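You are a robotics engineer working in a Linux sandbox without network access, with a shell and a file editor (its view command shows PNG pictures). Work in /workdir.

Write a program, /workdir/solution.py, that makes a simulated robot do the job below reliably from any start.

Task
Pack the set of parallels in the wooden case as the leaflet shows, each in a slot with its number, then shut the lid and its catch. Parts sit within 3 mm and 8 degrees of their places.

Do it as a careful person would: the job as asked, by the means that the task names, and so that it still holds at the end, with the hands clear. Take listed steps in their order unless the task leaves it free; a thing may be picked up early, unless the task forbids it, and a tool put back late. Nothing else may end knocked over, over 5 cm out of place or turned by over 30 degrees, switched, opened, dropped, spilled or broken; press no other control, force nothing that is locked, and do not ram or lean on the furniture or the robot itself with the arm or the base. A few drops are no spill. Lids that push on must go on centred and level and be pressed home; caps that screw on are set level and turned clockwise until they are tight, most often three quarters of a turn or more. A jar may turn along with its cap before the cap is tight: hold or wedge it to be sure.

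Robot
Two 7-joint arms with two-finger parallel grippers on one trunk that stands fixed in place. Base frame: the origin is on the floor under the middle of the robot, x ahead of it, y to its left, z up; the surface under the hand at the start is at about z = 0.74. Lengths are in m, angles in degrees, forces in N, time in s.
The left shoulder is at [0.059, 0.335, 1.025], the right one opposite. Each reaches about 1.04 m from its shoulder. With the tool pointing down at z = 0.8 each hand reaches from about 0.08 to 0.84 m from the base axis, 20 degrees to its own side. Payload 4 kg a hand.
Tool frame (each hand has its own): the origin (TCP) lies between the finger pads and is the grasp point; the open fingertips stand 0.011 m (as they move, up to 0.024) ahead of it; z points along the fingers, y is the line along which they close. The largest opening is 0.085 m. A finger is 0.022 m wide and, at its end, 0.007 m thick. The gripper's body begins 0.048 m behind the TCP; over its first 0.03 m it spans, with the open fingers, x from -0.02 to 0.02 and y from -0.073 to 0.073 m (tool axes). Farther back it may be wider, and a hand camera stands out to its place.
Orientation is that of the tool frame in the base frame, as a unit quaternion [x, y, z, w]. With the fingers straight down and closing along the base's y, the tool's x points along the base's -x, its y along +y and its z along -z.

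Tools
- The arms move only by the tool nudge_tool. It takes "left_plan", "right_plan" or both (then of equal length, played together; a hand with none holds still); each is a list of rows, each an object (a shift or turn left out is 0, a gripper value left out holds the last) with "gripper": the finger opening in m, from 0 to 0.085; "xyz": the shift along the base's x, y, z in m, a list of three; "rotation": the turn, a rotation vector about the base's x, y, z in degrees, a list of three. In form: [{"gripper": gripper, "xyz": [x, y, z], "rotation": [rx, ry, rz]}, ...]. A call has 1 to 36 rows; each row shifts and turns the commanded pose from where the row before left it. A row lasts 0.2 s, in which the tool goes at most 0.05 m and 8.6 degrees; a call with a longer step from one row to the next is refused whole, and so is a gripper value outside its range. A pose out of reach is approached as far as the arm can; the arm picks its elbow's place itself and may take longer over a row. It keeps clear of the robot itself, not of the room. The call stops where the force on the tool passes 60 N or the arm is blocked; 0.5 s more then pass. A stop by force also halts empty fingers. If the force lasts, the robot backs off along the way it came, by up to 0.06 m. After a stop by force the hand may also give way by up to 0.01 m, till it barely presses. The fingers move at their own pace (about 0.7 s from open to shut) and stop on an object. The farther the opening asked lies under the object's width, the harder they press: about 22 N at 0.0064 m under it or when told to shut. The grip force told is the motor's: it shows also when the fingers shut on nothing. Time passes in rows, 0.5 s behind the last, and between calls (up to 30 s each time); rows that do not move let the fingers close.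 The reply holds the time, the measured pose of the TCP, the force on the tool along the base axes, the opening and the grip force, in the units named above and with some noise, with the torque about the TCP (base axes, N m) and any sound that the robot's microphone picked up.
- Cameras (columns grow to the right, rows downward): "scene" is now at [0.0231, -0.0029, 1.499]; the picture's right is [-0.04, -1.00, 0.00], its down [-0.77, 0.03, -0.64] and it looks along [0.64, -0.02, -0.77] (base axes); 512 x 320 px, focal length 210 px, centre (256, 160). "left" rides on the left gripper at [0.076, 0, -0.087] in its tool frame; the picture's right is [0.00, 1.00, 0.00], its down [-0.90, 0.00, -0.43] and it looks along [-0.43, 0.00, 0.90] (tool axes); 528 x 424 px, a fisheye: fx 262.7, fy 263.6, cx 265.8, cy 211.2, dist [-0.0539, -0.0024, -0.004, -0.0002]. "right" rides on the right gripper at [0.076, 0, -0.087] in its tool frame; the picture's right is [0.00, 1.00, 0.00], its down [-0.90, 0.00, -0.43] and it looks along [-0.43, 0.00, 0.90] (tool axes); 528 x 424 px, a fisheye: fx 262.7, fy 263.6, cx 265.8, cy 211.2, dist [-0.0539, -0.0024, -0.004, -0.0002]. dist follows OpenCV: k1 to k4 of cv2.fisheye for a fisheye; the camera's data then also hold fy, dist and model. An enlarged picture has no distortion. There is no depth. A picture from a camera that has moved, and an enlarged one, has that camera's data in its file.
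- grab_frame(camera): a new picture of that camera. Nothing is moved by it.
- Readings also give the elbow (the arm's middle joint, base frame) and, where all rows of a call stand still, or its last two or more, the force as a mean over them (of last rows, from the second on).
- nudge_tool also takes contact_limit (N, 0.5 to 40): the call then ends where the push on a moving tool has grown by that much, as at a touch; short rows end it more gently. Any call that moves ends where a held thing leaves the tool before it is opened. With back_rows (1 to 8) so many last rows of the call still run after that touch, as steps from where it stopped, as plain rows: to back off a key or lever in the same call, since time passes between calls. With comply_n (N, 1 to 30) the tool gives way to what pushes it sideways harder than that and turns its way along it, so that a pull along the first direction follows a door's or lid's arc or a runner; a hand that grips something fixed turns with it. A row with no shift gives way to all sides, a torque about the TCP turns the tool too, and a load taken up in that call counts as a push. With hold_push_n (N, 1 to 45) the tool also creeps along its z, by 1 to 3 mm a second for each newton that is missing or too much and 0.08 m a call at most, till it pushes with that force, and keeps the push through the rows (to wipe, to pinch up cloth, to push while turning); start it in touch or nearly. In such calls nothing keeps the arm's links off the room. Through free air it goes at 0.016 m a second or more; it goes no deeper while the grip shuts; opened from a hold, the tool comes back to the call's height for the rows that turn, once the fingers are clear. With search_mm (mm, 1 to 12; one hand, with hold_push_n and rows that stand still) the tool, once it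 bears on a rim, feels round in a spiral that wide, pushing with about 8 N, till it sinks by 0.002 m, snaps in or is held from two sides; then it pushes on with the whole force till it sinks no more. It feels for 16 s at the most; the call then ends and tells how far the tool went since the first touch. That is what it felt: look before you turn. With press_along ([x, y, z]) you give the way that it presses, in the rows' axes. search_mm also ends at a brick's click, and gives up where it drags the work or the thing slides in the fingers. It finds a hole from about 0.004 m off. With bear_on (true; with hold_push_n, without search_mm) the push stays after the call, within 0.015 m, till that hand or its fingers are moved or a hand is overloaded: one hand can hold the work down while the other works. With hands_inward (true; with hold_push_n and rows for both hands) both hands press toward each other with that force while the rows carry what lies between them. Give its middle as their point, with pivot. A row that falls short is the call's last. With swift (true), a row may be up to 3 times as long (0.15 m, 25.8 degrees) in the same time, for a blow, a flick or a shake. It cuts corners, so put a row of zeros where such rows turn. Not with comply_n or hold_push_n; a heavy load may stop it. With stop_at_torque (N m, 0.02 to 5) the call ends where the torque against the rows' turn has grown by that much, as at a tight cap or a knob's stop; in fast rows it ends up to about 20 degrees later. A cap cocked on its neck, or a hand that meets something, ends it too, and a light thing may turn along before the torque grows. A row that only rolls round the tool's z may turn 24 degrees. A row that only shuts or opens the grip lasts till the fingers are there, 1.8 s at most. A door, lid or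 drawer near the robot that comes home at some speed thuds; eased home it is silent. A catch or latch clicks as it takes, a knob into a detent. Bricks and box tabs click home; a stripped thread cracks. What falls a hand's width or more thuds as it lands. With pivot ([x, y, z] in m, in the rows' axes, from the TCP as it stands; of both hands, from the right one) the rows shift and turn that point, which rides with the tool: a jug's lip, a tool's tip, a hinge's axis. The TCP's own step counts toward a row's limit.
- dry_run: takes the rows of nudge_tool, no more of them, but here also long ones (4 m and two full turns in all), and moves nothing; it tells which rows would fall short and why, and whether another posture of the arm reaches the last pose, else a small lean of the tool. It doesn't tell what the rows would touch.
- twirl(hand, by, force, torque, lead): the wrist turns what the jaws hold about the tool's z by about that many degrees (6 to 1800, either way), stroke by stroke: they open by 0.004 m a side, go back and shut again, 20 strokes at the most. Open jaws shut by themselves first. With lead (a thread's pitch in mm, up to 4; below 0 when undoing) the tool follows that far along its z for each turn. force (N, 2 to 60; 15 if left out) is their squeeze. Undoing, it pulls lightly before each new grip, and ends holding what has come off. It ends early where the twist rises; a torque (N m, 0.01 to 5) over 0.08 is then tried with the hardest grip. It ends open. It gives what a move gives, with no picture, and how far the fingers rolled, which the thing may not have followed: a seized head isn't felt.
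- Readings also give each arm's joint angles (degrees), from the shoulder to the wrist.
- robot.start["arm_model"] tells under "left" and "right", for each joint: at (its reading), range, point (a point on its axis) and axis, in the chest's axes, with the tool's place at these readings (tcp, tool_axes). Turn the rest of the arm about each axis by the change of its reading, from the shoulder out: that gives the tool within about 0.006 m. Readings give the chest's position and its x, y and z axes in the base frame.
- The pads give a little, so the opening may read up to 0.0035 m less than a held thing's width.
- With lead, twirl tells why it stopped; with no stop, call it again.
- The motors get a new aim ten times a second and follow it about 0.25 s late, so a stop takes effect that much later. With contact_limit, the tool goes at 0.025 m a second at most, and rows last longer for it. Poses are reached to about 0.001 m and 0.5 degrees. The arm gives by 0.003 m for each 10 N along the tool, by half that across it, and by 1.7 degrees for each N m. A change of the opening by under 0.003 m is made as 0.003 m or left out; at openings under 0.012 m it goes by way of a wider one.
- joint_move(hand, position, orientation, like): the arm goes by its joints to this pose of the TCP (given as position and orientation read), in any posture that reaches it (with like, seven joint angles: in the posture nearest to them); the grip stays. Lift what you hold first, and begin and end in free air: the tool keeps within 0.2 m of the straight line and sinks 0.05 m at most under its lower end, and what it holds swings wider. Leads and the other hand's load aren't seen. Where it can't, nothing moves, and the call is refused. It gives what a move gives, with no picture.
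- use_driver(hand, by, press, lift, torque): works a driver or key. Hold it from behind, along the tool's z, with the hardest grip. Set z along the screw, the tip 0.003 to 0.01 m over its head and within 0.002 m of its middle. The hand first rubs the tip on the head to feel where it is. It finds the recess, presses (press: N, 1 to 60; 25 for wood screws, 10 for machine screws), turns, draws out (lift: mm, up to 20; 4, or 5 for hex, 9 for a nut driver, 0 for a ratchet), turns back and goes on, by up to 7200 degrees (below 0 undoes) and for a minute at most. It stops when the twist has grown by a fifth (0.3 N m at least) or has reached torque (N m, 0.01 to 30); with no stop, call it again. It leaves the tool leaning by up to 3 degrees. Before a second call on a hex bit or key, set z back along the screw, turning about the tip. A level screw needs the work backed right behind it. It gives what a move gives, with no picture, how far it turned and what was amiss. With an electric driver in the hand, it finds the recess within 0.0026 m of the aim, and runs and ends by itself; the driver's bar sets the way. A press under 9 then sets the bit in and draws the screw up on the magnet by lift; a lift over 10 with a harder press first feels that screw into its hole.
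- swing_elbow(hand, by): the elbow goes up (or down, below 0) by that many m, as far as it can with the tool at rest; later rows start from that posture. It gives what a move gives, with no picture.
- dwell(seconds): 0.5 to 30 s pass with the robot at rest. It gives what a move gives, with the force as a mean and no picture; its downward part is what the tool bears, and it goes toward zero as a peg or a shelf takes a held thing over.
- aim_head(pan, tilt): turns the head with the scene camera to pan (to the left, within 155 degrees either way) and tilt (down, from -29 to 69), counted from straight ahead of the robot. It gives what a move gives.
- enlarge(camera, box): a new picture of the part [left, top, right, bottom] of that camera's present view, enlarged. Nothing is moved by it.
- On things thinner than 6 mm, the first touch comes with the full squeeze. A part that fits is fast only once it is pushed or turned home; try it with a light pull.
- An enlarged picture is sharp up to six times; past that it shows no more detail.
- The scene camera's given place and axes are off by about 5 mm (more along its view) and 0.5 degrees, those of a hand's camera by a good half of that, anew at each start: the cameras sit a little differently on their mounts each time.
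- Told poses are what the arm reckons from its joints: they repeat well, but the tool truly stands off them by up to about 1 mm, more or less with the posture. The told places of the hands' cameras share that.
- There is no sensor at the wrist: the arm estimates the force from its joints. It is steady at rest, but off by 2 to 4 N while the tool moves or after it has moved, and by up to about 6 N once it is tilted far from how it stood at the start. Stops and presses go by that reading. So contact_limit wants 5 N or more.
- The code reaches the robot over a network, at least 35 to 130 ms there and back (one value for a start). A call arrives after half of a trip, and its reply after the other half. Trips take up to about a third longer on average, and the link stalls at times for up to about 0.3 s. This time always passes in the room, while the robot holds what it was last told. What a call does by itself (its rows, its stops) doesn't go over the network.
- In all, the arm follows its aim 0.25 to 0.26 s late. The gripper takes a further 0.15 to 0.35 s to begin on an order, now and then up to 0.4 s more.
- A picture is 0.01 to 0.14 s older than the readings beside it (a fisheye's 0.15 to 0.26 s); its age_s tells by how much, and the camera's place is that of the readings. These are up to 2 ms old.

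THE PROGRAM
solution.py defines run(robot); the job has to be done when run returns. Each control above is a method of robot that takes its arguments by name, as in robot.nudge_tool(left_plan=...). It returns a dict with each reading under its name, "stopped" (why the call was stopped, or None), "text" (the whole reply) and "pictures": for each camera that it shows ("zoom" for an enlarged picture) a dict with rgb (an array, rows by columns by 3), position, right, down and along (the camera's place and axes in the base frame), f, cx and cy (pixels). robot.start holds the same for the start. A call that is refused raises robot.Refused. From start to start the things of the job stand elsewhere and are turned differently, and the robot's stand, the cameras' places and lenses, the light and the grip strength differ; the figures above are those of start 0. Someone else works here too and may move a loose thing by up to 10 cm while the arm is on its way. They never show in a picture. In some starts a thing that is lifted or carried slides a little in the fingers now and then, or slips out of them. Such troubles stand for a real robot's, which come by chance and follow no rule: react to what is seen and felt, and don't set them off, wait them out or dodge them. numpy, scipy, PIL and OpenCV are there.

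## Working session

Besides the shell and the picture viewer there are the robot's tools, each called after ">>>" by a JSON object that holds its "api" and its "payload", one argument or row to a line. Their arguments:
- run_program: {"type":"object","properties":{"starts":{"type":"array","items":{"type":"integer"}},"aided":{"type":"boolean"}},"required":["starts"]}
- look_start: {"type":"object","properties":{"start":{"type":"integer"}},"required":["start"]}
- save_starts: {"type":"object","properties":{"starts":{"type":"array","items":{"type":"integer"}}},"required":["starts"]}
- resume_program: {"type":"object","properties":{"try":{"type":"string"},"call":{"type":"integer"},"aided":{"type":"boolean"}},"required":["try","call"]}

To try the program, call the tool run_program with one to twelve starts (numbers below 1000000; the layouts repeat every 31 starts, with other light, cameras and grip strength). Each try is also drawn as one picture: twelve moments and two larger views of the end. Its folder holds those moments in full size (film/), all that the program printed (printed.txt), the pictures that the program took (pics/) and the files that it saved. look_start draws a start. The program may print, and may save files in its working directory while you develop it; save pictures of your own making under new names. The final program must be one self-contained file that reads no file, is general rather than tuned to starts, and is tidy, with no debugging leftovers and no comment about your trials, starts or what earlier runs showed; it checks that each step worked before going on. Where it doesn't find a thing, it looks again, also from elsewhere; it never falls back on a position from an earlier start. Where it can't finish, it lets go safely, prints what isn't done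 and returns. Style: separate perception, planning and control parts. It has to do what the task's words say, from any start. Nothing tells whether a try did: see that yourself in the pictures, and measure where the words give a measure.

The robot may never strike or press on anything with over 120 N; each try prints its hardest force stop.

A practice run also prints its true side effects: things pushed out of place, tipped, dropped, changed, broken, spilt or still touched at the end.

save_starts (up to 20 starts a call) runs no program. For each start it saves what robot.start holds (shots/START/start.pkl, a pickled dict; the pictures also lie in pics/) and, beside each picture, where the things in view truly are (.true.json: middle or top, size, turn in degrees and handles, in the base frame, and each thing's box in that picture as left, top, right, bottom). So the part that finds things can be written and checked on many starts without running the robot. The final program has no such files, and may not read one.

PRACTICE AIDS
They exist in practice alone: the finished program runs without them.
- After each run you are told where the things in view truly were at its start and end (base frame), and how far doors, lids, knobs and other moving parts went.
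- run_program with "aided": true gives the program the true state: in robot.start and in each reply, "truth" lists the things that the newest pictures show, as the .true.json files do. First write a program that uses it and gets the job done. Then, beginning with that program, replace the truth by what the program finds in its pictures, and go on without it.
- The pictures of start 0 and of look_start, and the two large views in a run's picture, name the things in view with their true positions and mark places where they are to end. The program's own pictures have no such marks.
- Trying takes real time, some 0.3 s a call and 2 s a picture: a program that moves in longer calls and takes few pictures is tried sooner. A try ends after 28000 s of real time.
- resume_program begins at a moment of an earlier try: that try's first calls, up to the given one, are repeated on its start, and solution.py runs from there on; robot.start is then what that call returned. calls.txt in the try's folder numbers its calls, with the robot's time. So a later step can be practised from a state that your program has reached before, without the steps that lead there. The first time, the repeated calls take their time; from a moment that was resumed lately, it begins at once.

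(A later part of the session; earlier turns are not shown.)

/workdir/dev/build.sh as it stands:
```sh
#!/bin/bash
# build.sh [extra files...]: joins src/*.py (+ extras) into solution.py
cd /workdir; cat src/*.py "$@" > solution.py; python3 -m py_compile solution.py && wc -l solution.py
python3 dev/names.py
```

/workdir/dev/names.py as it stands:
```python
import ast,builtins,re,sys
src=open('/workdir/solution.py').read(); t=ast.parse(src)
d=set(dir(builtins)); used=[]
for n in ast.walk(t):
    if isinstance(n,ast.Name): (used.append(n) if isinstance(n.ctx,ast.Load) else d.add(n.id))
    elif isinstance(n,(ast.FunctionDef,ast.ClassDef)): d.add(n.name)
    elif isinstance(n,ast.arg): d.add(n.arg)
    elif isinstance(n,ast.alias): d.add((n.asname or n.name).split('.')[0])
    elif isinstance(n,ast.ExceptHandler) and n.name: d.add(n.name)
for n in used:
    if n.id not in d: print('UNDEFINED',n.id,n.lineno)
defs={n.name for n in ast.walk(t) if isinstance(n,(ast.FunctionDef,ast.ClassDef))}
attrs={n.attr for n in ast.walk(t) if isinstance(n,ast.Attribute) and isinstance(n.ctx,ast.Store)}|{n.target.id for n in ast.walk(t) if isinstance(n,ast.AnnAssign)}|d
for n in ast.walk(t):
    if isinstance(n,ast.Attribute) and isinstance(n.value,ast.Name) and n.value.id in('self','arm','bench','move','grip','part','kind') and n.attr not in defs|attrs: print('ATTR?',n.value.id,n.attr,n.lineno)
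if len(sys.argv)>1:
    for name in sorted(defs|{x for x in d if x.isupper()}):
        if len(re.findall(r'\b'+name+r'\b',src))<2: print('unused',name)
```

```bash
cd /workdir && grep "TAKE 4\|seat \[\|sizes\|seated\|TROUBLE\|RACK\|FOUND" runs/045_start321/log.txt | cut -c1-150 | sed -n 8,75p
```

```text
 208.2 v032 FOUND oilstone near [ 0.8975 -0.1257] 4 moved []
 226.3 v032 TROUBLE the oilstone had to be pushed
 243.1 v036 FOUND oilstone near [ 0.8675 -0.1484] 4 moved []
 303.6 v040   seat [1.5, 0.8, 0.3, -0.1, -0.1, -0.5] [-3.7  3.3 14.8]
 309.8 v041   seated [0.51 0.38 0.46 0.49]
 318.9 v042 TAKE 46 mm parallel left [0.3, -0.8, 0.0, 0.0, 0.0, 0.3] 0.47 cost 0.64 grip [-4.2, 0.0, 3.6]
 341.1 v044   seat [0.3, -1.0, 2.7, -0.2, -0.2, -0.1] [-0.7  1.4  0.2]
 346.8 v045   sizes [0.49 0.33 0.33 0.26 0.15 0.15 0.21 0.4 ]
 346.8 v045   seated [0.49 0.35 0.36 0.31 0.45 0.21]
 350.0 v046   sizes [0.45 0.58 0.45 0.45 0.45 0.36 0.26 0.3 ]
 350.0 v046   seated [0.43 0.43 0.28 0.24 0.47 0.1 ]
 350.0 v046 TROUBLE the 46 mm parallel does not sit right in its place
 361.5 v047 TAKE 46 mm parallel right [-0.2, -0.7, 0.0, -0.0, 0.0, -0.0] 0.52 cost 0.95 grip [-4.2, 0.0, 11.6]
 378.9 v049   seat [3.0, 0.9, 1.5, -0.0, -0.8, 0.1] [-0.2  1.   0.1]
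 384.7 v050   sizes [0.29 0.35 0.42 0.43 0.32 0.12 0.13 0.38]
 384.7 v050   seated [0.28 0.38 0.38 0.19 0.48 0.1 ]
 387.7 v051   sizes [0.49 0.45 0.51 0.49 0.34 0.27 0.19 0.18]
 387.7 v051   seated [0.46 0.42 0.27 0.22 0.47 0.08]
 387.7 v051 TROUBLE the 46 mm parallel does not sit right in its place
 390.9 v052 TAKE 46 mm parallel right [-0.0, -1.5, -0.0, 0.0, -0.0, 0.2] 0.51 cost 0.95 grip [-4.2, 0.0, 11.6]
 408.5 v054   seat [1.8, 1.2, 2.0, 0.1, -0.5, 0.4] [-3.3 -1.3 13.4]
 414.5 v055   sizes [0.58 0.43 0.43 0.25 0.13 0.14 0.17 0.38]
 414.5 v055   seated [0.57 0.38 0.38 0.19 0.49 0.13]
 423.2 v056 TAKE 46 mm parallel right [0.3, 0.1, -0.2, 0.0, 0.0, -0.1] 0.68 cost 1.02 grip [4.2, 0.0, 3.6]
 456.3 v058   seat [0.6, -0.1, -0.4, -0.0, 0.1, 0.0] [2.3 1.  2.2]
 462.2 v059   sizes [0.74 0.57 0.56 0.37 0.21 0.2  0.18 0.39]
 462.2 v059   seated [0.68 0.31 0.39 0.28 0.39 0.21]
 475.4 v060 TAKE 42 mm parallel right [0.1, -0.3, -0.1, 0.0, -0.0, 0.0] 0.7 cost 1.5 grip [4.2, 0.0, 3.6]
 506.6 v062   seat [0.8, -0.2, -0.1, 0.3, 0.1, 0.0] [-4.5 -0.6  9.9]
 515.2 v063   sizes [0.7  0.53 0.52 0.36 0.2  0.2  0.36]
 515.2 v063   seated [0.66 0.32 0.51 0.2  0.52 0.2 ]
 526.2 v064 TAKE 42 mm parallel left [-0.8, -0.2, 0.0, 0.0, -0.0, -0.0] 0.43 cost 0.94 grip [0.0, 0.0, 3.9]
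 548.1 v066   seat [0.0, -0.4, 2.3, 0.1, 0.1, -0.2] [-2.6  1.6  1.4]
 554.0 v067   sizes [0.48 0.45 0.33 0.19 0.2  0.17 0.33]
 554.0 v067   seated [0.41 0.42 0.47 0.3  0.44 0.08]
 557.3 v068   sizes [0.54 0.53 0.53 0.52 0.47 0.34 0.35]
 557.3 v068   seated [0.46 0.44 0.42 0.19 0.43 0.06]
 557.3 v068 TROUBLE the 42 mm parallel is not in its place
 575.1 v072 FOUND 42 mm parallel near [ 0.534  -0.0114] 4 moved []
 593.5 v073 TAKE 42 mm parallel left [1.8, -3.6, -0.0, -0.0, 0.0, -0.0] 0.51 cost 1.5 grip [0.0, 0.0, 3.9]
 600.9 v073 TROUBLE the 42 mm parallel slipped out of the fingers
 617.8 v077 FOUND 42 mm parallel near [ 0.536  -0.0115] 4 moved []
 640.4 v078 TAKE 42 mm parallel left [0.7, -4.0, -2.0, -0.0, -0.1, 0.3] 0.43 cost 11.82 grip [62.3, 0.0, -4.6]
 644.9 v078 TROUBLE the 42 mm parallel did not come between the fingers
 670.3 v082 FOUND 42 mm parallel near [ 0.5349 -0.0067] 4 moved []
 715.2 v085   seat [1.8, 0.7, -1.5, 0.4, -0.7, -0.1] [-3.1  0.3 10.7]
 721.2 v086   sizes [0.45 0.48 0.48 0.48 0.48 0.39]
 721.2 v086   seated [0.43 0.38 0.35 0.2  0.35 0.09]
 724.3 v087   sizes [0.52 0.54 0.72 0.55 0.54 0.51]
 768.1 v095 RACK [('34', [614.0, 345.0]), ('18', [518.0, 345.0]), ('26', [486.0, 345.0]), ('22', [582.0, 345.0]), ('18', [550.0, -195.0]), ('22', [486
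 768.1 v095 TROUBLE a 30 mm parallel was taken for a 38 mm parallel
 794.5 v098   seat [1.4, -0.3, -0.9, 0.4, 0.1, -0.1] [-3.   2.2 14.2]
 800.5 v099   sizes [0.21 0.39 0.39 0.33]
 800.5 v099   seated [0.32 0.48 0.25 0.6 ]
 803.5 v100   sizes [0.4  0.44 0.43 0.27]
 803.5 v100   seated [0.37 0.39 0.23 0.6 ]
 803.5 v100 TROUBLE the 30 mm parallel does not sit right in its place
 824.2 v103   seat [1.2, 0.0, -0.2, 0.2, 0.2, 0.1] [1.4 0.1 0.4]
 829.6 v104   sizes [0.67 0.51 0.51 0.33]
 829.6 v104   seated [0.61 0.31 0.4  0.37]
 855.8 v107   seat [1.0, -0.9, -0.3, 0.3, 0.2, -0.2] [0.1 0.5 1.3]
 861.4 v108   sizes [0.67 0.52 0.52 0.34 0.23 0.37]
 861.4 v108   seated [0.61 0.45 0.43 0.28 0.4  0.11]
 902.1 v111   seat [0.7, -0.1, -0.6, 0.1, 0.2, -0.2] [-1.2 -0.8 12.1]
 910.3 v112   sizes [0.71 0.53 0.53 0.36 0.22 0.35]
 910.3 v112   seated [0.65 0.42 0.36 0.28 0.5  0.09]
 951.6 v115   seat [0.8, 0.1, 0.1, 0.3, -0.1, -0.2] [-2.4 -2.6 11.4]
 960.3 v116   sizes [0.71 0.53 0.51 0.37 0.35]
```

```bash
cd /workdir && grep "TAKE [43]\|seat \[\|sizes\|seated\|TROUBLE\|RACK\|FOUND" runs/045_start9/log.txt | cut -c1-130 | sed -n 6,80p
```

```text
 192.3 v026   seat [1.3, 0.2, 0.5, 0.0, -0.0, 0.0] [-4.3 -2.5 11.5]
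 198.9 v027   seated [0.58 0.37 0.49 0.46]
 207.1 v028 TAKE 46 mm parallel right [0.1, -0.6, -0.0, 0.0, 0.0, -0.2] 0.69 cost 0.72 grip [-4.2, 0.0, 3.6]
 234.1 v030   seat [0.7, 0.4, -0.6, -0.1, -0.0, -0.1] [-5.1 -0.1  8.5]
 240.4 v031   sizes [0.73 0.56 0.56 0.38 0.22 0.21 0.2  0.37]
 240.4 v031   seated [0.66 0.36 0.42 0.29 0.41 0.2 ]
 250.7 v032 TAKE 46 mm parallel left [0.6, 0.0, -0.0, 0.0, 0.0, 0.1] 0.55 cost 0.66 grip [-4.2, 0.0, 3.6]
 272.1 v034   seat [2.1, -0.9, 2.8, -0.3, -0.6, -0.4] [-0.8  0.   2.8]
 278.0 v035   sizes [0.47 0.39 0.37 0.19 0.18 0.14 0.22 0.39]
 278.0 v035   seated [0.53 0.41 0.41 0.32 0.61 0.14]
 281.1 v036   sizes [0.4  0.58 0.42 0.42 0.41 0.27 0.29 0.31]
 281.1 v036   seated [0.41 0.41 0.26 0.13 0.49 0.11]
 281.1 v036 TROUBLE the 46 mm parallel does not sit right in its place
 292.9 v037 TAKE 46 mm parallel right [-1.8, -0.8, 0.1, -0.0, 0.0, -0.3] 0.51 cost 0.96 grip [-4.2, 0.0, 11.6]
 310.0 v039   seat [-0.3, 0.3, 1.7, 0.1, -0.6, -0.2] [-3.1 -0.1  1.4]
 316.4 v040   sizes [0.47 0.38 0.36 0.31 0.19 0.14 0.18 0.37]
 316.4 v040   seated [0.51 0.38 0.43 0.33 0.59 0.13]
 319.6 v041   sizes [0.41 0.55 0.42 0.41 0.41 0.25 0.26 0.27]
 319.6 v041   seated [0.43 0.4  0.24 0.17 0.48 0.11]
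 319.6 v041 TROUBLE the 46 mm parallel does not sit right in its place
 323.5 v042 TAKE 46 mm parallel right [-0.4, -1.3, 0.1, -0.0, 0.0, -0.3] 0.54 cost 0.96 grip [-4.2, 0.0, 11.6]
 340.4 v044   seat [-0.4, 0.6, 0.9, -0.1, -0.8, 0.1] [-1.7  0.  -0.5]
 346.6 v045   sizes [0.54 0.75 0.58 0.58 0.39 0.23 0.23 0.38]
 387.2 v053 RACK [('34', [614.0, 294.0]), ('30', [678.0, 295.0]), ('22', [582.0, 295.0]), ('38', [550.0, 295.0]), ('26', [487.0, 2
 387.2 v053 TROUBLE a 42 mm parallel was taken for a 46 mm parallel
 396.6 v054 TAKE 42 mm parallel right [0.1, -0.2, -0.3, 0.0, -0.0, -0.1] 0.72 cost 0.98 grip [-4.2, 0.0, 11.6]
 413.1 v056   seat [0.9, 0.2, -0.6, -0.4, 0.2, -0.4] [-5.1 -0.9 11.5]
 419.5 v057   sizes [0.7  0.54 0.54 0.38 0.22 0.22 0.33]
 419.5 v057   seated [0.63 0.35 0.44 0.28 0.49 0.2 ]
 428.5 v058 TAKE 46 mm parallel left [0.2, -0.1, -0.1, 0.0, -0.0, 0.1] 0.64 cost 0.97 grip [0.0, 0.0, 3.9]
 450.7 v060   seat [0.8, 0.0, 0.4, 0.2, 0.2, 0.0] [-1.3 -1.2  0.5]
 456.7 v061   sizes [0.78 0.59 0.58 0.39 0.25 0.26 0.19 0.33]
 456.7 v061   seated [0.7  0.37 0.53 0.23 0.38 0.22]
 465.5 v062 TAKE 42 mm parallel right [0.3, -0.0, -0.1, -0.0, -0.0, -0.1] 0.67 cost 1.19 grip [-4.2, 0.0, 3.6]
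 493.0 v064   seat [0.9, 0.0, -0.9, -0.2, 0.2, 0.2] [-4.2 -1.9  9.7]
 498.9 v065   sizes [0.71 0.56 0.56 0.4  0.22 0.22 0.33]
 498.9 v065   seated [0.66 0.29 0.5  0.12 0.51 0.12]
 505.5 v066 TAKE 38 mm parallel right [1.3, 0.0, -0.0, -0.0, 0.0, 0.1] 0.5 cost 1.04 grip [0.0, 0.0, 3.9]
 530.6 v068   seat [2.1, 0.5, -1.2, 0.2, -0.4, 0.3] [-2.7 -0.2  9.1]
 536.7 v069   sizes [0.49 0.62 0.51 0.5  0.5  0.35]
 583.5 v077 RACK [('30', [678.0, 295.0]), ('22', [582.0, 295.0]), ('26', [487.0, 294.0]), ('18', [518.0, 294.0]), ('30', [645.0, -
 583.5 v077 TROUBLE a 34 mm parallel was taken for a 38 mm parallel
 591.4 v078 TAKE 34 mm parallel right [-1.8, 0.2, -0.0, 0.0, -0.0, 1.0] 0.51 cost 1.4 grip [0.0, 0.0, 3.9]
 607.7 v080   seat [1.9, 0.0, -6.5, 0.2, -0.5, 0.1] [0.4 0.8 1. ]
 613.4 v081   sizes [0.25 0.25 0.26 0.34 0.33]
 613.4 v081   seated [0.28 0.29 0.25 0.08 0.49 0.1 ]
 616.4 v082   sizes [0.32 0.48 0.46 0.49 0.48]
 616.4 v082   seated [0.37 0.44 0.27 0.14 0.54 0.2 ]
 616.4 v082 TROUBLE the 34 mm parallel does not sit right in its place
 626.1 v083 TAKE 34 mm parallel left [2.6, -1.8, -0.2, 0.0, -0.0, 0.3] 0.51 cost 0.68 grip [0.0, 0.0, 3.9]
 642.3 v085   seat [1.3, 0.2, -3.4, -0.1, 0.4, -0.4] [-2.5  0.3  9. ]
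 647.9 v086   sizes [0.53 0.73 0.57 0.55 0.39]
 679.5 v094 RACK [('22', [582.0, 295.0]), ('26', [487.0, 294.0]), ('18', [518.0, 294.0]), ('26', [613.0, -245.0]), ('18', [549.0, 
 679.5 v094 TROUBLE a 30 mm parallel was taken for a 34 mm parallel
 690.0 v095 TAKE 30 mm parallel left [0.2, -0.1, -0.1, -0.0, -0.0, -0.1] 0.7 cost 0.85 grip [0.0, 0.0, 11.9]
 706.4 v097   seat [1.2, -0.2, 0.2, -0.2, -0.0, 0.1] [-0.7 -0.1  1.6]
 711.8 v098   sizes [0.75 0.57 0.57 0.38]
 711.8 v098   seated [0.67 0.32 0.4  0.38]
 717.3 v099 TAKE 38 mm parallel left [0.7, 0.3, -0.0, 0.0, 0.0, 0.1] 0.47 cost 0.99 grip [0.0, 0.0, 3.9]
 738.1 v101   seat [1.1, -0.0, -0.5, -0.3, -1.1, -0.4] [-4.4  1.1 11.4]
 743.9 v102   sizes [0.29 0.36 0.36 0.36 0.15 0.37]
 743.9 v102   seated [0.51 0.45 0.34 0.28 0.52 0.08]
 747.1 v103   sizes [0.46 0.64 0.47 0.47 0.41 0.29]
 782.3 v111 RACK [('22', [582.0, 295.0]), ('26', [487.0, 294.0]), ('18', [518.0, 294.0]), ('26', [613.0, -245.0]), ('18', [549.0, 
 782.3 v111 TROUBLE a 34 mm parallel was taken for a 38 mm parallel
 794.3 v112 TAKE 34 mm parallel left [0.1, 1.7, 0.0, 0.0, 0.0, 0.5] 0.58 cost 6.37 grip [-62.3, 0.0, -0.7]
 813.5 v114   seat [0.6, -0.3, -0.6, 0.1, -1.1, 0.2] [-1.  -0.5 12.2]
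 820.9 v115   sizes [0.73 0.56 0.52 0.39 0.24]
 820.9 v115   seated [0.65 0.35 0.4  0.19 0.29 0.14]
 826.6 v116 TAKE 38 mm parallel left [0.5, -0.5, -0.1, 0.0, -0.0, 0.1] 0.65 cost 0.99 grip [0.0, 0.0, 3.9]
 849.3 v118   seat [1.2, -0.1, 0.3, 0.0, -0.0, 0.3] [-0.8 -1.9  2.1]
 854.6 v119   sizes [0.77 0.59 0.58 0.39 0.27 0.32]
 854.6 v119   seated [0.69 0.41 0.42 0.28 0.42 0.13]
 862.9 v120 TAKE 38 mm parallel right [0.2, -0.4, -0.0, 0.0, 0.0, -0.1] 0.63 cost 1.19 grip [-4.2, 0.0, 3.6]
 886.0 v122   seat [0.7, 0.1, -0.6, -0.3, 0.2, -0.2] [-7.4 -2.2  8.3]
```

```bash
cd /workdir
dev/build.sh dev/log.py; python3 dev/final.py | tail -3
```

```text
2870 solution.py
ATTR? arm shape 1220
2805 lines
unused __call__
unused __matmul__
```

>>> {"api": "run_program", "payload": {
  "starts": [327,328,329,330,331,332,333,334,335,336,337,338]
}}

```text
start 327: the program ran to its end; ended at 895 s after 438 calls; force stops 0; side effects: none; picture: runs/046_start327/film.png
truly, at the start (base frame, m): wooden case middle [0.704, 0.065, 0.754], turned 28.0 degrees; steel parallel middle [0.486, 0.345, 0.76], turned -90.0 degrees; steel parallel middle [0.518, 0.345, 0.756], turned -90.0 degrees; steel parallel middle [0.55, 0.345, 0.766], turned -90.0 degrees; steel parallel middle [0.582, 0.345, 0.758], turned -90.0 degrees; steel parallel middle [0.614, 0.345, 0.764], turned -90.0 degrees; steel parallel middle [0.646, 0.345, 0.77], turned -90.0 degrees; steel parallel middle [0.678, 0.345, 0.762], turned -90.0 degrees; steel parallel middle [0.71, 0.345, 0.768], turned -90.0 degrees; steel parallel middle [0.486, -0.195, 0.758], turned -90.0 degrees; steel parallel middle [0.518, -0.195, 0.762], turned -90.0 degrees; steel parallel middle [0.55, -0.195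, 0.756], turned -90.0 degrees; steel parallel middle [0.582, -0.195, 0.768], turned -90.0 degrees; steel parallel middle [0.614, -0.195, 0.76], turned -90.0 degrees; steel parallel middle [0.646, -0.195, 0.766], turned -90.0 degrees; steel parallel middle [0.678, -0.195, 0.77], turned -90.0 degrees
truly, at the end (base frame, m): wooden case middle [0.681, 0.066, 0.754], turned 26.0 degrees; steel parallel middle [0.762, 0.072, 0.773], turned -153.0 degrees; steel parallel middle [0.648, -0.033, 0.769], turned -153.0 degrees; steel parallel middle [0.732, 0.131, 0.779], turned -154.0 degrees; steel parallel middle [0.639, -0.013, 0.771], turned -154.0 degrees; steel parallel middle [0.619, 0.026, 0.775], turned -154.0 degrees; steel parallel middle [0.78, 0.032, 0.769], turned -154.0 degrees; steel parallel middle [0.59, 0.085, 0.781], turned -154.0 degrees; steel parallel middle [0.629, 0.006, 0.773], turned -154.0 degrees; steel parallel middle [0.6, 0.065, 0.779], turned -154.0 degrees; steel parallel middle [0.58, 0.105, 0.783], turned -153.0 degrees; steel parallel middle [0.609, 0.046, 0.777], turned -154.0 degrees; deburring stone middle [0.693, 0.043, 0.77], turned -155.0 degrees; light module middle [0.513, -0.45, 0.761], turned -90.0 degrees; light module middle [0.513, -0.54, 0.761], turned -90.0 degrees; terminal housing middle [0.513, -0.63, 0.761], turned -90.0 degrees
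Trouble: the oilstone slipped out of the fingers.

start 328: the program ran to its end; ended at 841 s after 404 calls; force stops 0; side effects: none; picture: runs/046_start328/film.png
truly, at the start (base frame, m): wooden case middle [0.638, -0.013, 0.754], turned 179.0 degrees; steel parallel middle [0.486, 0.245, 0.76], turned -90.0 degrees; steel parallel middle [0.518, 0.245, 0.756], turned -90.0 degrees; steel parallel middle [0.55, 0.245, 0.766], turned -90.0 degrees; steel parallel middle [0.582, 0.245, 0.758], turned -90.0 degrees; steel parallel middle [0.614, 0.245, 0.764], turned -90.0 degrees; steel parallel middle [0.646, 0.245, 0.77], turned -90.0 degrees; steel parallel middle [0.678, 0.245, 0.762], turned -90.0 degrees; steel parallel middle [0.71, 0.245, 0.768], turned -90.0 degrees; steel parallel middle [0.486, -0.295, 0.758], turned -90.0 degrees; steel parallel middle [0.518, -0.295, 0.762], turned -90.0 degrees; steel parallel middle [0.55, -0.295, 0.756], turned -90.0 degrees; steel parallel middle [0.582, -0.295, 0.768], turned -90.0 degrees; steel parallel middle [0.614, -0.295, 0.76], turned -90.0 degrees; steel parallel middle [0.646, -0.295, 0.766], turned -90.0 degrees; steel parallel middle [0.678, -0.295, 0.77], turned -90.0 degrees
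truly, at the end (base frame, m): wooden case middle [0.638, -0.013, 0.754], turned 179.0 degrees; steel parallel middle [0.713, 0.016, 0.773], turned -1.0 degrees; steel parallel middle [0.714, 0.061, 0.769], turned -1.0 degrees; steel parallel middle [0.564, -0.047, 0.779], turned -1.0 degrees; steel parallel middle [0.714, 0.038, 0.771], turned -1.0 degrees; steel parallel middle [0.565, -0.025, 0.777], turned -1.0 degrees; steel parallel middle [0.564, -0.094, 0.783], turned -1.0 degrees; steel parallel middle [0.565, -0.003, 0.775], turned -1.0 degrees; steel parallel middle [0.563, -0.07, 0.781], turned -1.0 degrees; oil phial middle [0.638, -0.068, 0.782], turned 131.0 degrees; deburring stone middle [0.639, 0.014, 0.77], turned -1.0 degrees; light module middle [0.513, -0.55, 0.761], turned -90.0 degrees; light module middle [0.513, -0.64, 0.761], turned -90.0 degrees; light module middle [0.608, -0.55, 0.761], turned -90.0 degrees; guide bar middle [0.603, 0.559, 0.746], turned 0.0 degrees; light module middle [0.608, -0.64, 0.761], turned -90.0 degrees

start 329: the program ran to its end; ended at 794 s after 437 calls; force stops 0; side effects: none; picture: runs/046_start329/film.png
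truly, at the start (base frame, m): wooden case middle [0.774, -0.021, 0.754], turned 102.0 degrees; steel parallel middle [0.486, 0.245, 0.76], turned -90.0 degrees; steel parallel middle [0.518, 0.245, 0.756], turned -90.0 degrees; steel parallel middle [0.55, 0.245, 0.766], turned -90.0 degrees; steel parallel middle [0.582, 0.245, 0.758], turned -90.0 degrees; steel parallel middle [0.614, 0.245, 0.764], turned -90.0 degrees; steel parallel middle [0.646, 0.245, 0.77], turned -90.0 degrees; steel parallel middle [0.678, 0.245, 0.762], turned -90.0 degrees; steel parallel middle [0.71, 0.245, 0.768], turned -90.0 degrees; steel parallel middle [0.486, -0.295, 0.758], turned -90.0 degrees; steel parallel middle [0.518, -0.295, 0.762], turned -90.0 degrees; steel parallel middle [0.55, -0.295, 0.756], turned -90.0 degrees; steel parallel middle [0.582, -0.295, 0.768], turned -90.0 degrees; steel parallel middle [0.614, -0.295, 0.76], turned -90.0 degrees; steel parallel middle [0.646, -0.295, 0.766], turned -90.0 degrees; steel parallel middle [0.678, -0.295, 0.77], turned -90.0 degrees
truly, at the end (base frame, m): wooden case middle [0.625, -0.046, 0.754], turned 102.0 degrees; steel parallel middle [0.641, 0.032, 0.773], turned -78.0 degrees; steel parallel middle [0.684, 0.041, 0.769], turned -78.0 degrees; steel parallel middle [0.576, 0.019, 0.779], turned -78.0 degrees; steel parallel middle [0.662, 0.037, 0.771], turned -78.0 degrees; steel parallel middle [0.597, 0.024, 0.777], turned -78.0 degrees; steel parallel middle [0.563, -0.135, 0.783], turned -78.0 degrees; steel parallel middle [0.619, 0.028, 0.775], turned -78.0 degrees; steel parallel middle [0.554, 0.015, 0.781], turned -78.0 degrees; steel parallel middle [0.692, -0.107, 0.771], turned 102.0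 degrees; steel parallel middle [0.648, -0.116, 0.775], turned 102.0 degrees; steel parallel middle [0.713, -0.102, 0.769], turned -78.0 degrees; steel parallel middle [0.533, 0.012, 0.783], turned -78.0 degrees; steel parallel middle [0.627, -0.12, 0.777], turned -78.0 degrees; oil phial middle [0.573, -0.057, 0.782], turned 45.0 degrees; deburring stone middle [0.651, -0.04, 0.77], turned -79.0 degrees

start 330: the program ran to its end; ended at 896 s after 429 calls; force stops 0; side effects: none; picture: runs/046_start330/film.png
truly, at the start (base frame, m): wooden case middle [0.68, 0.027, 0.754], turned 178.0 degrees; steel parallel middle [0.486, 0.245, 0.76], turned -90.0 degrees; steel parallel middle [0.518, 0.245, 0.756], turned -90.0 degrees; steel parallel middle [0.55, 0.245, 0.766], turned -90.0 degrees; steel parallel middle [0.582, 0.245, 0.758], turned -90.0 degrees; steel parallel middle [0.614, 0.245, 0.764], turned -90.0 degrees; steel parallel middle [0.646, 0.245, 0.77], turned -90.0 degrees; steel parallel middle [0.678, 0.245, 0.762], turned -90.0 degrees; steel parallel middle [0.71, 0.245, 0.768], turned -90.0 degrees; steel parallel middle [0.486, -0.295, 0.758], turned -90.0 degrees; steel parallel middle [0.518, -0.295, 0.762], turned -90.0 degrees; steel parallel middle [0.55, -0.295, 0.756], turned -90.0 degrees; steel parallel middle [0.582, -0.295, 0.768], turned -90.0 degrees; steel parallel middle [0.614, -0.295, 0.76], turned -90.0 degrees; steel parallel middle [0.646, -0.295, 0.766], turned -90.0 degrees; steel parallel middle [0.678, -0.295, 0.77], turned -90.0 degrees
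truly, at the end (base frame, m): wooden case middle [0.681, 0.027, 0.754], turned 178.0 degrees; steel parallel middle [0.755, 0.055, 0.773], turned -2.0 degrees; steel parallel middle [0.758, 0.098, 0.769], turned -2.0 degrees; steel parallel middle [0.606, -0.006, 0.779], turned -2.0 degrees; steel parallel middle [0.756, 0.077, 0.771], turned -2.0 degrees; steel parallel middle [0.755, 0.011, 0.777], turned -2.0 degrees; steel parallel middle [0.605, -0.05, 0.783], turned -2.0 degrees; steel parallel middle [0.754, 0.033, 0.775], turned -2.0 degrees; steel parallel middle [0.605, -0.028, 0.781], turned -2.0 degrees; steel parallel middle [0.609, 0.082, 0.771], turned 178.0 degrees; steel parallel middle [0.608, 0.038, 0.775], turned 178.0 degrees; steel parallel middle [0.61, 0.104, 0.769], turned 178.0 degrees; steel parallel middle [0.753, -0.033, 0.781], turned 178.0 degrees; steel parallel middle [0.609, 0.06, 0.773], turned 178.0 degrees; steel parallel middle [0.607, 0.016, 0.777], turned 178.0 degrees; oil phial middle [0.679, -0.028, 0.782], turned -95.0 degrees
Trouble: the 46 mm parallel slipped out of the fingers.

start 331: the program ran to its end; ended at 936 s after 435 calls; force stops 0; side effects: none; picture: runs/046_start331/film.png
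truly, at the start (base frame, m): wooden case middle [0.578, 0.048, 0.754], turned 175.0 degrees; steel parallel middle [0.486, 0.295, 0.76], turned -90.0 degrees; steel parallel middle [0.518, 0.295, 0.756], turned -90.0 degrees; steel parallel middle [0.55, 0.295, 0.766], turned -90.0 degrees; steel parallel middle [0.582, 0.295, 0.758], turned -90.0 degrees; steel parallel middle [0.614, 0.295, 0.764], turned -90.0 degrees; steel parallel middle [0.646, 0.295, 0.77], turned -90.0 degrees; steel parallel middle [0.678, 0.295, 0.762], turned -90.0 degrees; steel parallel middle [0.71, 0.295, 0.768], turned -90.0 degrees; steel parallel middle [0.486, -0.245, 0.758], turned -90.0 degrees; steel parallel middle [0.518, -0.245, 0.762], turned -90.0 degrees; steel parallel middle [0.55, -0.245, 0.756], turned -90.0 degrees; steel parallel middle [0.582, -0.245, 0.768], turned -90.0 degrees; steel parallel middle [0.614, -0.245, 0.76], turned -90.0 degrees; steel parallel middle [0.646, -0.245, 0.766], turned -90.0 degrees; steel parallel middle [0.678, -0.245, 0.77], turned -90.0 degrees
truly, at the end (base frame, m): wooden case middle [0.578, 0.048, 0.754], turned 175.0 degrees; steel parallel middle [0.655, 0.072, 0.773], turned -5.0 degrees; steel parallel middle [0.659, 0.116, 0.769], turned -5.0 degrees; steel parallel middle [0.649, 0.006, 0.779], turned -5.0 degrees; steel parallel middle [0.509, 0.106, 0.771], turned -5.0 degrees; steel parallel middle [0.651, 0.028, 0.777], turned -5.0 degrees; steel parallel middle [0.498, -0.025, 0.783], turned -5.0 degrees; steel parallel middle [0.653, 0.05, 0.775], turned -5.0 degrees; steel parallel middle [0.5, -0.003, 0.781], turned -5.0 degrees; steel parallel middle [0.506, 0.063, 0.775], turned 175.0 degrees; steel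 parallel middle [0.647, -0.016, 0.781], turned -5.0 degrees; oil phial middle [0.573, -0.007, 0.782], turned 115.0 degrees; deburring stone middle [0.581, 0.074, 0.77], turned -5.0 degrees; light module middle [0.513, -0.5, 0.761], turned -90.0 degrees; light module middle [0.513, -0.59, 0.761], turned -90.0 degrees; light module middle [0.608, -0.5, 0.761], turned -90.0 degrees
Trouble: the 22 mm parallel slipped out of the fingers.

start 332: the program ran to its end; ended at 823 s after 423 calls; force stops 0; side effects: none; picture: runs/046_start332/film.png
truly, at the start (base frame, m): wooden case middle [0.694, -0.005, 0.754], turned 87.0 degrees; steel parallel middle [0.486, 0.295, 0.76], turned -90.0 degrees; steel parallel middle [0.518, 0.295, 0.756], turned -90.0 degrees; steel parallel middle [0.55, 0.295, 0.766], turned -90.0 degrees; steel parallel middle [0.582, 0.295, 0.758], turned -90.0 degrees; steel parallel middle [0.614, 0.295, 0.764], turned -90.0 degrees; steel parallel middle [0.646, 0.295, 0.77], turned -90.0 degrees; steel parallel middle [0.678, 0.295, 0.762], turned -90.0 degrees; steel parallel middle [0.71, 0.295, 0.768], turned -90.0 degrees; steel parallel middle [0.486, -0.245, 0.758], turned -90.0 degrees; steel parallel middle [0.518, -0.245, 0.762], turned -90.0 degrees; steel parallel middle [0.55, -0.245, 0.756], turned -90.0 degrees; steel parallel middle [0.582, -0.245, 0.768], turned -90.0 degrees; steel parallel middle [0.614, -0.245, 0.76], turned -90.0 degrees; steel parallel middle [0.646, -0.245, 0.766], turned -90.0 degrees; steel parallel middle [0.678, -0.245, 0.77], turned -90.0 degrees
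truly, at the end (base frame, m): wooden case middle [0.594, -0.004, 0.754], turned 87.0 degrees; steel parallel middle [0.628, 0.067, 0.773], turned -93.0 degrees; steel parallel middle [0.672, 0.065, 0.769], turned -93.0 degrees; steel parallel middle [0.554, -0.077, 0.779], turned -93.0 degrees; steel parallel middle [0.65, 0.066, 0.771], turned -93.0 degrees; steel parallel middle [0.584, 0.07, 0.777], turned -93.0 degrees; steel parallel middle [0.51, -0.075, 0.783], turned -93.0 degrees; steel parallel middle [0.606, 0.068, 0.775], turned -93.0 degrees; steel parallel middle [0.532, -0.076, 0.781], turned -93.0 degrees; steel parallel middle [0.598, -0.078, 0.775], turned -93.0 degrees; steel parallel middle [0.664, -0.082, 0.769], turned -93.0 degrees; steel parallel middle [0.541, 0.073, 0.781], turned -93.0 degrees; steel parallel middle [0.62, -0.079, 0.773], turned -93.0 degrees; steel parallel middle [0.563, 0.072, 0.779], turned -93.0 degrees; steel parallel middle [0.519, 0.075, 0.783], turned -93.0 degrees; steel parallel middle [0.577, -0.077, 0.777], turned -93.0 degrees

start 333: the program ran to its end; ended at 901 s after 437 calls; force stops 0; side effects: none; picture: runs/046_start333/film.png
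truly, at the start (base frame, m): wooden case middle [0.602, -0.006, 0.754], turned 27.0 degrees; steel parallel middle [0.486, 0.295, 0.76], turned -90.0 degrees; steel parallel middle [0.518, 0.295, 0.756], turned -90.0 degrees; steel parallel middle [0.55, 0.295, 0.766], turned -90.0 degrees; steel parallel middle [0.582, 0.295, 0.758], turned -90.0 degrees; steel parallel middle [0.614, 0.295, 0.764], turned -90.0 degrees; steel parallel middle [0.646, 0.295, 0.77], turned -90.0 degrees; steel parallel middle [0.678, 0.295, 0.762], turned -90.0 degrees; steel parallel middle [0.71, 0.295, 0.768], turned -90.0 degrees; steel parallel middle [0.486, -0.245, 0.758], turned -90.0 degrees; steel parallel middle [0.518, -0.245, 0.762], turned -90.0 degrees; steel parallel middle [0.55, -0.245, 0.756], turned -90.0 degrees; steel parallel middle [0.582, -0.245, 0.768], turned -90.0 degrees; steel parallel middle [0.614, -0.245, 0.76], turned -90.0 degrees; steel parallel middle [0.646, -0.245, 0.766], turned -90.0 degrees; steel parallel middle [0.678, -0.245, 0.77], turned -90.0 degrees
truly, at the end (base frame, m): wooden case middle [0.602, -0.006, 0.754], turned 27.0 degrees; steel parallel middle [0.55, -0.066, 0.773], turned 27.0 degrees; steel parallel middle [0.57, -0.105, 0.769], turned 27.0 degrees; steel parallel middle [0.652, 0.06, 0.779], turned 27.0 degrees; steel parallel middle [0.633, 0.099, 0.783], turned -153.0 degrees; steel parallel middle [0.682, 0.001, 0.775], turned 27.0 degrees; steel parallel middle [0.642, 0.079, 0.781], turned 27.0 degrees; steel parallel middle [0.672, 0.02, 0.775], turned -153.0 degrees; steel parallel middle [0.702, -0.038, 0.769], turned -153.0 degrees; steel parallel middle [0.51, 0.012, 0.781], turned -153.0 degrees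; steel parallel middle [0.54, -0.047, 0.777], turned -153.0 degrees; steel parallel middle [0.52, -0.007, 0.779], turned -153.0 degrees; steel parallel middle [0.501, 0.032, 0.783], turned -153.0 degrees; steel parallel middle [0.53, -0.027, 0.777], turned -153.0 degrees; oil phial middle [0.577, 0.042, 0.782], turned -67.0 degrees; deburring stone middle [0.614, -0.028, 0.77], turned -153.0 degrees
Trouble: the 30 mm parallel does not sit right in its place.
Trouble: the 30 mm parallel slipped out of the fingers.

start 334: the program ran to its end; ended at 844 s after 411 calls; force stops 0; side effects: none; picture: runs/046_start334/film.png
truly, at the start (base frame, m): wooden case middle [0.692, -0.034, 0.754], turned -22.0 degrees; steel parallel middle [0.536, 0.245, 0.76], turned -90.0 degrees; steel parallel middle [0.568, 0.245, 0.756], turned -90.0 degrees; steel parallel middle [0.6, 0.245, 0.766], turned -90.0 degrees; steel parallel middle [0.632, 0.245, 0.758], turned -90.0 degrees; steel parallel middle [0.664, 0.245, 0.764], turned -90.0 degrees; steel parallel middle [0.696, 0.245, 0.77], turned -90.0 degrees; steel parallel middle [0.728, 0.245, 0.762], turned -90.0 degrees; steel parallel middle [0.76, 0.245, 0.768], turned -90.0 degrees; steel parallel middle [0.536, -0.295, 0.758], turned -90.0 degrees; steel parallel middle [0.568, -0.295, 0.762], turned -90.0 degrees; steel parallel middle [0.6, -0.295, 0.756], turned -90.0 degrees; steel parallel middle [0.632, -0.295, 0.768], turned -90.0 degrees; steel parallel middle [0.664, -0.295, 0.76], turned -90.0 degrees; steel parallel middle [0.696, -0.295, 0.766], turned -90.0 degrees; steel parallel middle [0.728, -0.295, 0.77], turned -90.0 degrees
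truly, at the end (base frame, m): wooden case middle [0.692, -0.034, 0.754], turned -22.0 degrees; steel parallel middle [0.613, -0.036, 0.773], turned -22.0 degrees; steel parallel middle [0.596, -0.077, 0.769], turned -22.0 degrees; steel parallel middle [0.79, 0.012, 0.783], turned -22.0 degrees; steel parallel middle [0.621, -0.015, 0.775], turned 158.0 degrees; steel parallel middle [0.783, -0.006, 0.781], turned -22.0 degrees; steel parallel middle [0.742, -0.111, 0.771], turned 158.0 degrees; steel parallel middle [0.757, -0.069, 0.775], turned 158.0 degrees; steel parallel middle [0.734, -0.131, 0.769], turned 158.0 degrees; steel parallel middle [0.645, 0.046, 0.781], turned 158.0 degrees; steel parallel middle [0.749, -0.09, 0.773], turned 158.0 degrees; steel parallel middle [0.637, 0.025, 0.779], turned 158.0 degrees; steel parallel middle [0.653, 0.066, 0.783], turned 158.0 degrees; steel parallel middle [0.767, -0.049, 0.777], turned 158.0 degrees; oil phial middle [0.712, 0.015, 0.782], turned 25.0 degrees; deburring stone middle [0.683, -0.059, 0.77], turned 159.0 degrees
Trouble: the 46 mm parallel does not sit right in its place.

start 335: the program ran to its end; ended at 887 s after 462 calls; force stops 0; side effects: none; picture: runs/046_start335/film.png
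truly, at the start (base frame, m): wooden case middle [0.778, -0.002, 0.754], turned 127.0 degrees; steel parallel middle [0.486, 0.295, 0.76], turned -90.0 degrees; steel parallel middle [0.518, 0.295, 0.756], turned -90.0 degrees; steel parallel middle [0.55, 0.295, 0.766], turned -90.0 degrees; steel parallel middle [0.582, 0.295, 0.758], turned -90.0 degrees; steel parallel middle [0.614, 0.295, 0.764], turned -90.0 degrees; steel parallel middle [0.646, 0.295, 0.77], turned -90.0 degrees; steel parallel middle [0.678, 0.295, 0.762], turned -90.0 degrees; steel parallel middle [0.71, 0.295, 0.768], turned -90.0 degrees; steel parallel middle [0.486, -0.245, 0.758], turned -90.0 degrees; steel parallel middle [0.518, -0.245, 0.762], turned -90.0 degrees; steel parallel middle [0.55, -0.245, 0.756], turned -90.0 degrees; steel parallel middle [0.582, -0.245, 0.768], turned -90.0 degrees; steel parallel middle [0.614, -0.245, 0.76], turned -90.0 degrees; steel parallel middle [0.646, -0.245, 0.766], turned -90.0 degrees; steel parallel middle [0.678, -0.245, 0.77], turned -90.0 degrees
truly, at the end (base frame, m): wooden case middle [0.582, 0.026, 0.754], turned 126.0 degrees; steel parallel middle [0.564, 0.103, 0.773], turned -54.0 degrees; steel parallel middle [0.599, 0.128, 0.769], turned -54.0 degrees; steel parallel middle [0.51, 0.064, 0.779], turned -54.0 degrees; steel parallel middle [0.582, 0.116, 0.771], turned -54.0 degrees; steel parallel middle [0.528, 0.077, 0.777], turned -54.0 degrees; steel parallel middle [0.561, -0.082, 0.783], turned -54.0 degrees; steel parallel middle [0.546, 0.09, 0.775], turned -54.0 degrees; steel parallel middle [0.493, 0.052, 0.781], turned -54.0 degrees; steel parallel middle [0.632, -0.03, 0.775], turned -54.0 degrees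; steel parallel middle [0.686, 0.008, 0.769], turned 126.0 degrees; steel parallel middle [0.579, -0.069, 0.781], turned -54.0 degrees; steel parallel middle [0.65, -0.017, 0.773], turned 126.0 degrees; oil phial middle [0.538, -0.006, 0.782], turned 114.0 degrees; deburring stone middle [0.603, 0.042, 0.77], turned 126.0 degrees; light module middle [0.513, -0.5, 0.761], turned -90.0 degrees

start 336: the program ran to its end; ended at 1534 s after 680 calls; force stops 0; side effects: none; picture: runs/046_start336/film.png
truly, at the start (base frame, m): wooden case middle [0.495, -0.036, 0.754], turned 89.0 degrees; steel parallel middle [0.386, 0.195, 0.76], turned -90.0 degrees; steel parallel middle [0.418, 0.195, 0.756], turned -90.0 degrees; steel parallel middle [0.45, 0.195, 0.766], turned -90.0 degrees; steel parallel middle [0.482, 0.195, 0.758], turned -90.0 degrees; steel parallel middle [0.514, 0.195, 0.764], turned -90.0 degrees; steel parallel middle [0.546, 0.195, 0.77], turned -90.0 degrees; steel parallel middle [0.578, 0.195, 0.762], turned -90.0 degrees; steel parallel middle [0.61, 0.195, 0.768], turned -90.0 degrees; steel parallel middle [0.386, -0.345, 0.758], turned -90.0 degrees; steel parallel middle [0.418, -0.345, 0.762], turned -90.0 degrees; steel parallel middle [0.45, -0.345, 0.756], turned -90.0 degrees; steel parallel middle [0.482, -0.345, 0.768], turned -90.0 degrees; steel parallel middle [0.514, -0.345, 0.76], turned -90.0 degrees; steel parallel middle [0.546, -0.345, 0.766], turned -90.0 degrees; steel parallel middle [0.578, -0.345, 0.77], turned -90.0 degrees
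truly, at the end (base frame, m): wooden case middle [0.495, -0.036, 0.754], turned 89.0 degrees; steel parallel middle [0.458, -0.109, 0.779], turned -91.0 degrees; steel parallel middle [0.48, -0.11, 0.777], turned -91.0 degrees; steel parallel middle [0.414, -0.109, 0.783], turned -91.0 degrees; steel parallel middle [0.502, -0.111, 0.775], turned -91.0 degrees; steel parallel middle [0.436, -0.109, 0.781], turned -91.0 degrees; steel parallel middle [0.549, 0.038, 0.771], turned -91.0 degrees; steel parallel middle [0.505, 0.039, 0.775], turned 89.0 degrees; steel parallel middle [0.568, -0.112, 0.769], turned 89.0 degrees; steel parallel middle [0.527, 0.038, 0.773], turned 89.0 degrees; steel parallel middle [0.483, 0.039, 0.777], turned -91.0 degrees; oil phial middle [0.441, -0.034, 0.782], turned 162.0 degrees; deburring stone middle [0.521, -0.037, 0.77], turned 89.0 degrees; light module middle [0.413, -0.6, 0.761], turned -90.0 degrees; guide bar middle [0.503, 0.509, 0.746], turned 0.0 degrees; light module middle [0.508, -0.6, 0.761], turned -90.0 degrees
Trouble: the oil bottle slipped out of the fingers.
Trouble: the oil bottle had to be pushed.
Trouble: the oil bottle had to be pushed.
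Trouble: the 34 mm parallel slipped out of the fingers.
Trouble: the 34 mm parallel did not come between the fingers.
Trouble: the 22 mm parallel slipped out of the fingers.
Trouble: the 18 mm parallel slipped out of the fingers.

start 337: the program ran to its end; ended at 973 s after 429 calls; force stops 0; side effects: none; picture: runs/046_start337/film.png
truly, at the start (base frame, m): wooden case middle [0.653, 0.096, 0.754], turned 160.0 degrees; steel parallel middle [0.486, 0.345, 0.76], turned -90.0 degrees; steel parallel middle [0.518, 0.345, 0.756], turned -90.0 degrees; steel parallel middle [0.55, 0.345, 0.766], turned -90.0 degrees; steel parallel middle [0.582, 0.345, 0.758], turned -90.0 degrees; steel parallel middle [0.614, 0.345, 0.764], turned -90.0 degrees; steel parallel middle [0.646, 0.345, 0.77], turned -90.0 degrees; steel parallel middle [0.678, 0.345, 0.762], turned -90.0 degrees; steel parallel middle [0.71, 0.345, 0.768], turned -90.0 degrees; steel parallel middle [0.486, -0.195, 0.758], turned -90.0 degrees; steel parallel middle [0.518, -0.195, 0.762], turned -90.0 degrees; steel parallel middle [0.55, -0.195, 0.756], turned -90.0 degrees; steel parallel middle [0.582, -0.195, 0.768], turned -90.0 degrees; steel parallel middle [0.614, -0.195, 0.76], turned -90.0 degrees; steel parallel middle [0.646, -0.195, 0.766], turned -90.0 degrees; steel parallel middle [0.678, -0.195, 0.77], turned -90.0 degrees
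truly, at the end (base frame, m): wooden case middle [0.653, 0.096, 0.754], turned 160.0 degrees; steel parallel middle [0.734, 0.099, 0.773], turned 160.0 degrees; steel parallel middle [0.61, 0.191, 0.769], turned 160.0 degrees; steel parallel middle [0.711, 0.037, 0.779], turned 160.0 degrees; steel parallel middle [0.602, 0.171, 0.771], turned 160.0 degrees; steel parallel middle [0.719, 0.058, 0.777], turned 160.0 degrees; steel parallel middle [0.696, -0.004, 0.783], turned 160.0 degrees; steel parallel middle [0.726, 0.078, 0.775], turned 160.0 degrees; steel parallel middle [0.704, 0.016, 0.781], turned 160.0 degrees; steel parallel middle [0.741, 0.12, 0.771], turned -20.0 degrees; steel parallel middle [0.586, 0.129, 0.775], turned 160.0 degrees; steel parallel middle [0.749, 0.141, 0.769], turned -20.0 degrees; steel parallel middle [0.565, 0.067, 0.781], turned 160.0 degrees; steel parallel middle [0.595, 0.15, 0.773], turned 160.0 degrees; steel parallel middle [0.572, 0.088, 0.779], turned -20.0 degrees; oil phial middle [0.635, 0.045, 0.782], turned 82.0 degrees
Trouble: the 22 mm parallel slipped out of the fingers.

start 338: the program ran to its end; ended at 860 s after 415 calls; force stops 0; side effects: none; picture: runs/046_start338/film.png
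truly, at the start (base frame, m): wooden case middle [0.577, -0.047, 0.754], turned -8.0 degrees; steel parallel middle [0.486, 0.195, 0.76], turned -90.0 degrees; steel parallel middle [0.518, 0.195, 0.756], turned -90.0 degrees; steel parallel middle [0.55, 0.195, 0.766], turned -90.0 degrees; steel parallel middle [0.582, 0.195, 0.758], turned -90.0 degrees; steel parallel middle [0.614, 0.195, 0.764], turned -90.0 degrees; steel parallel middle [0.646, 0.195, 0.77], turned -90.0 degrees; steel parallel middle [0.678, 0.195, 0.762], turned -90.0 degrees; steel parallel middle [0.71, 0.195, 0.768], turned -90.0 degrees; steel parallel middle [0.486, -0.345, 0.758], turned -90.0 degrees; steel parallel middle [0.518, -0.345, 0.762], turned -90.0 degrees; steel parallel middle [0.55, -0.345, 0.756], turned -90.0 degrees; steel parallel middle [0.582, -0.345, 0.768], turned -90.0 degrees; steel parallel middle [0.614, -0.345, 0.76], turned -90.0 degrees; steel parallel middle [0.646, -0.345, 0.766], turned -90.0 degrees; steel parallel middle [0.678, -0.345, 0.77], turned -90.0 degrees
truly, at the end (base frame, m): wooden case middle [0.577, -0.047, 0.754], turned -8.0 degrees; steel parallel middle [0.5, -0.068, 0.773], turned 172.0 degrees; steel parallel middle [0.495, -0.111, 0.769], turned 172.0 degrees; steel parallel middle [0.509, -0.002, 0.779], turned 172.0 degrees; steel parallel middle [0.497, -0.089, 0.771], turned 172.0 degrees; steel parallel middle [0.506, -0.024, 0.777], turned 172.0 degrees; steel parallel middle [0.514, 0.042, 0.783], turned 173.0 degrees; steel parallel middle [0.503, -0.046, 0.775], turned 172.0 degrees; steel parallel middle [0.512, 0.02, 0.781], turned 172.0 degrees; steel parallel middle [0.644, -0.109, 0.771], turned -8.0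 degrees; steel parallel middle [0.65, -0.066, 0.775], turned -8.0 degrees; steel parallel middle [0.641, -0.131, 0.769], turned -8.0 degrees; steel parallel middle [0.657, 0.0, 0.781], turned -8.0 degrees; steel parallel middle [0.647, -0.087, 0.773], turned -7.0 degrees; steel parallel middle [0.656, -0.022, 0.779], turned -8.0 degrees; steel parallel middle [0.662, 0.022, 0.783], turned -8.0 degrees
Trouble: the 34 mm parallel slipped out of the fingers.
```

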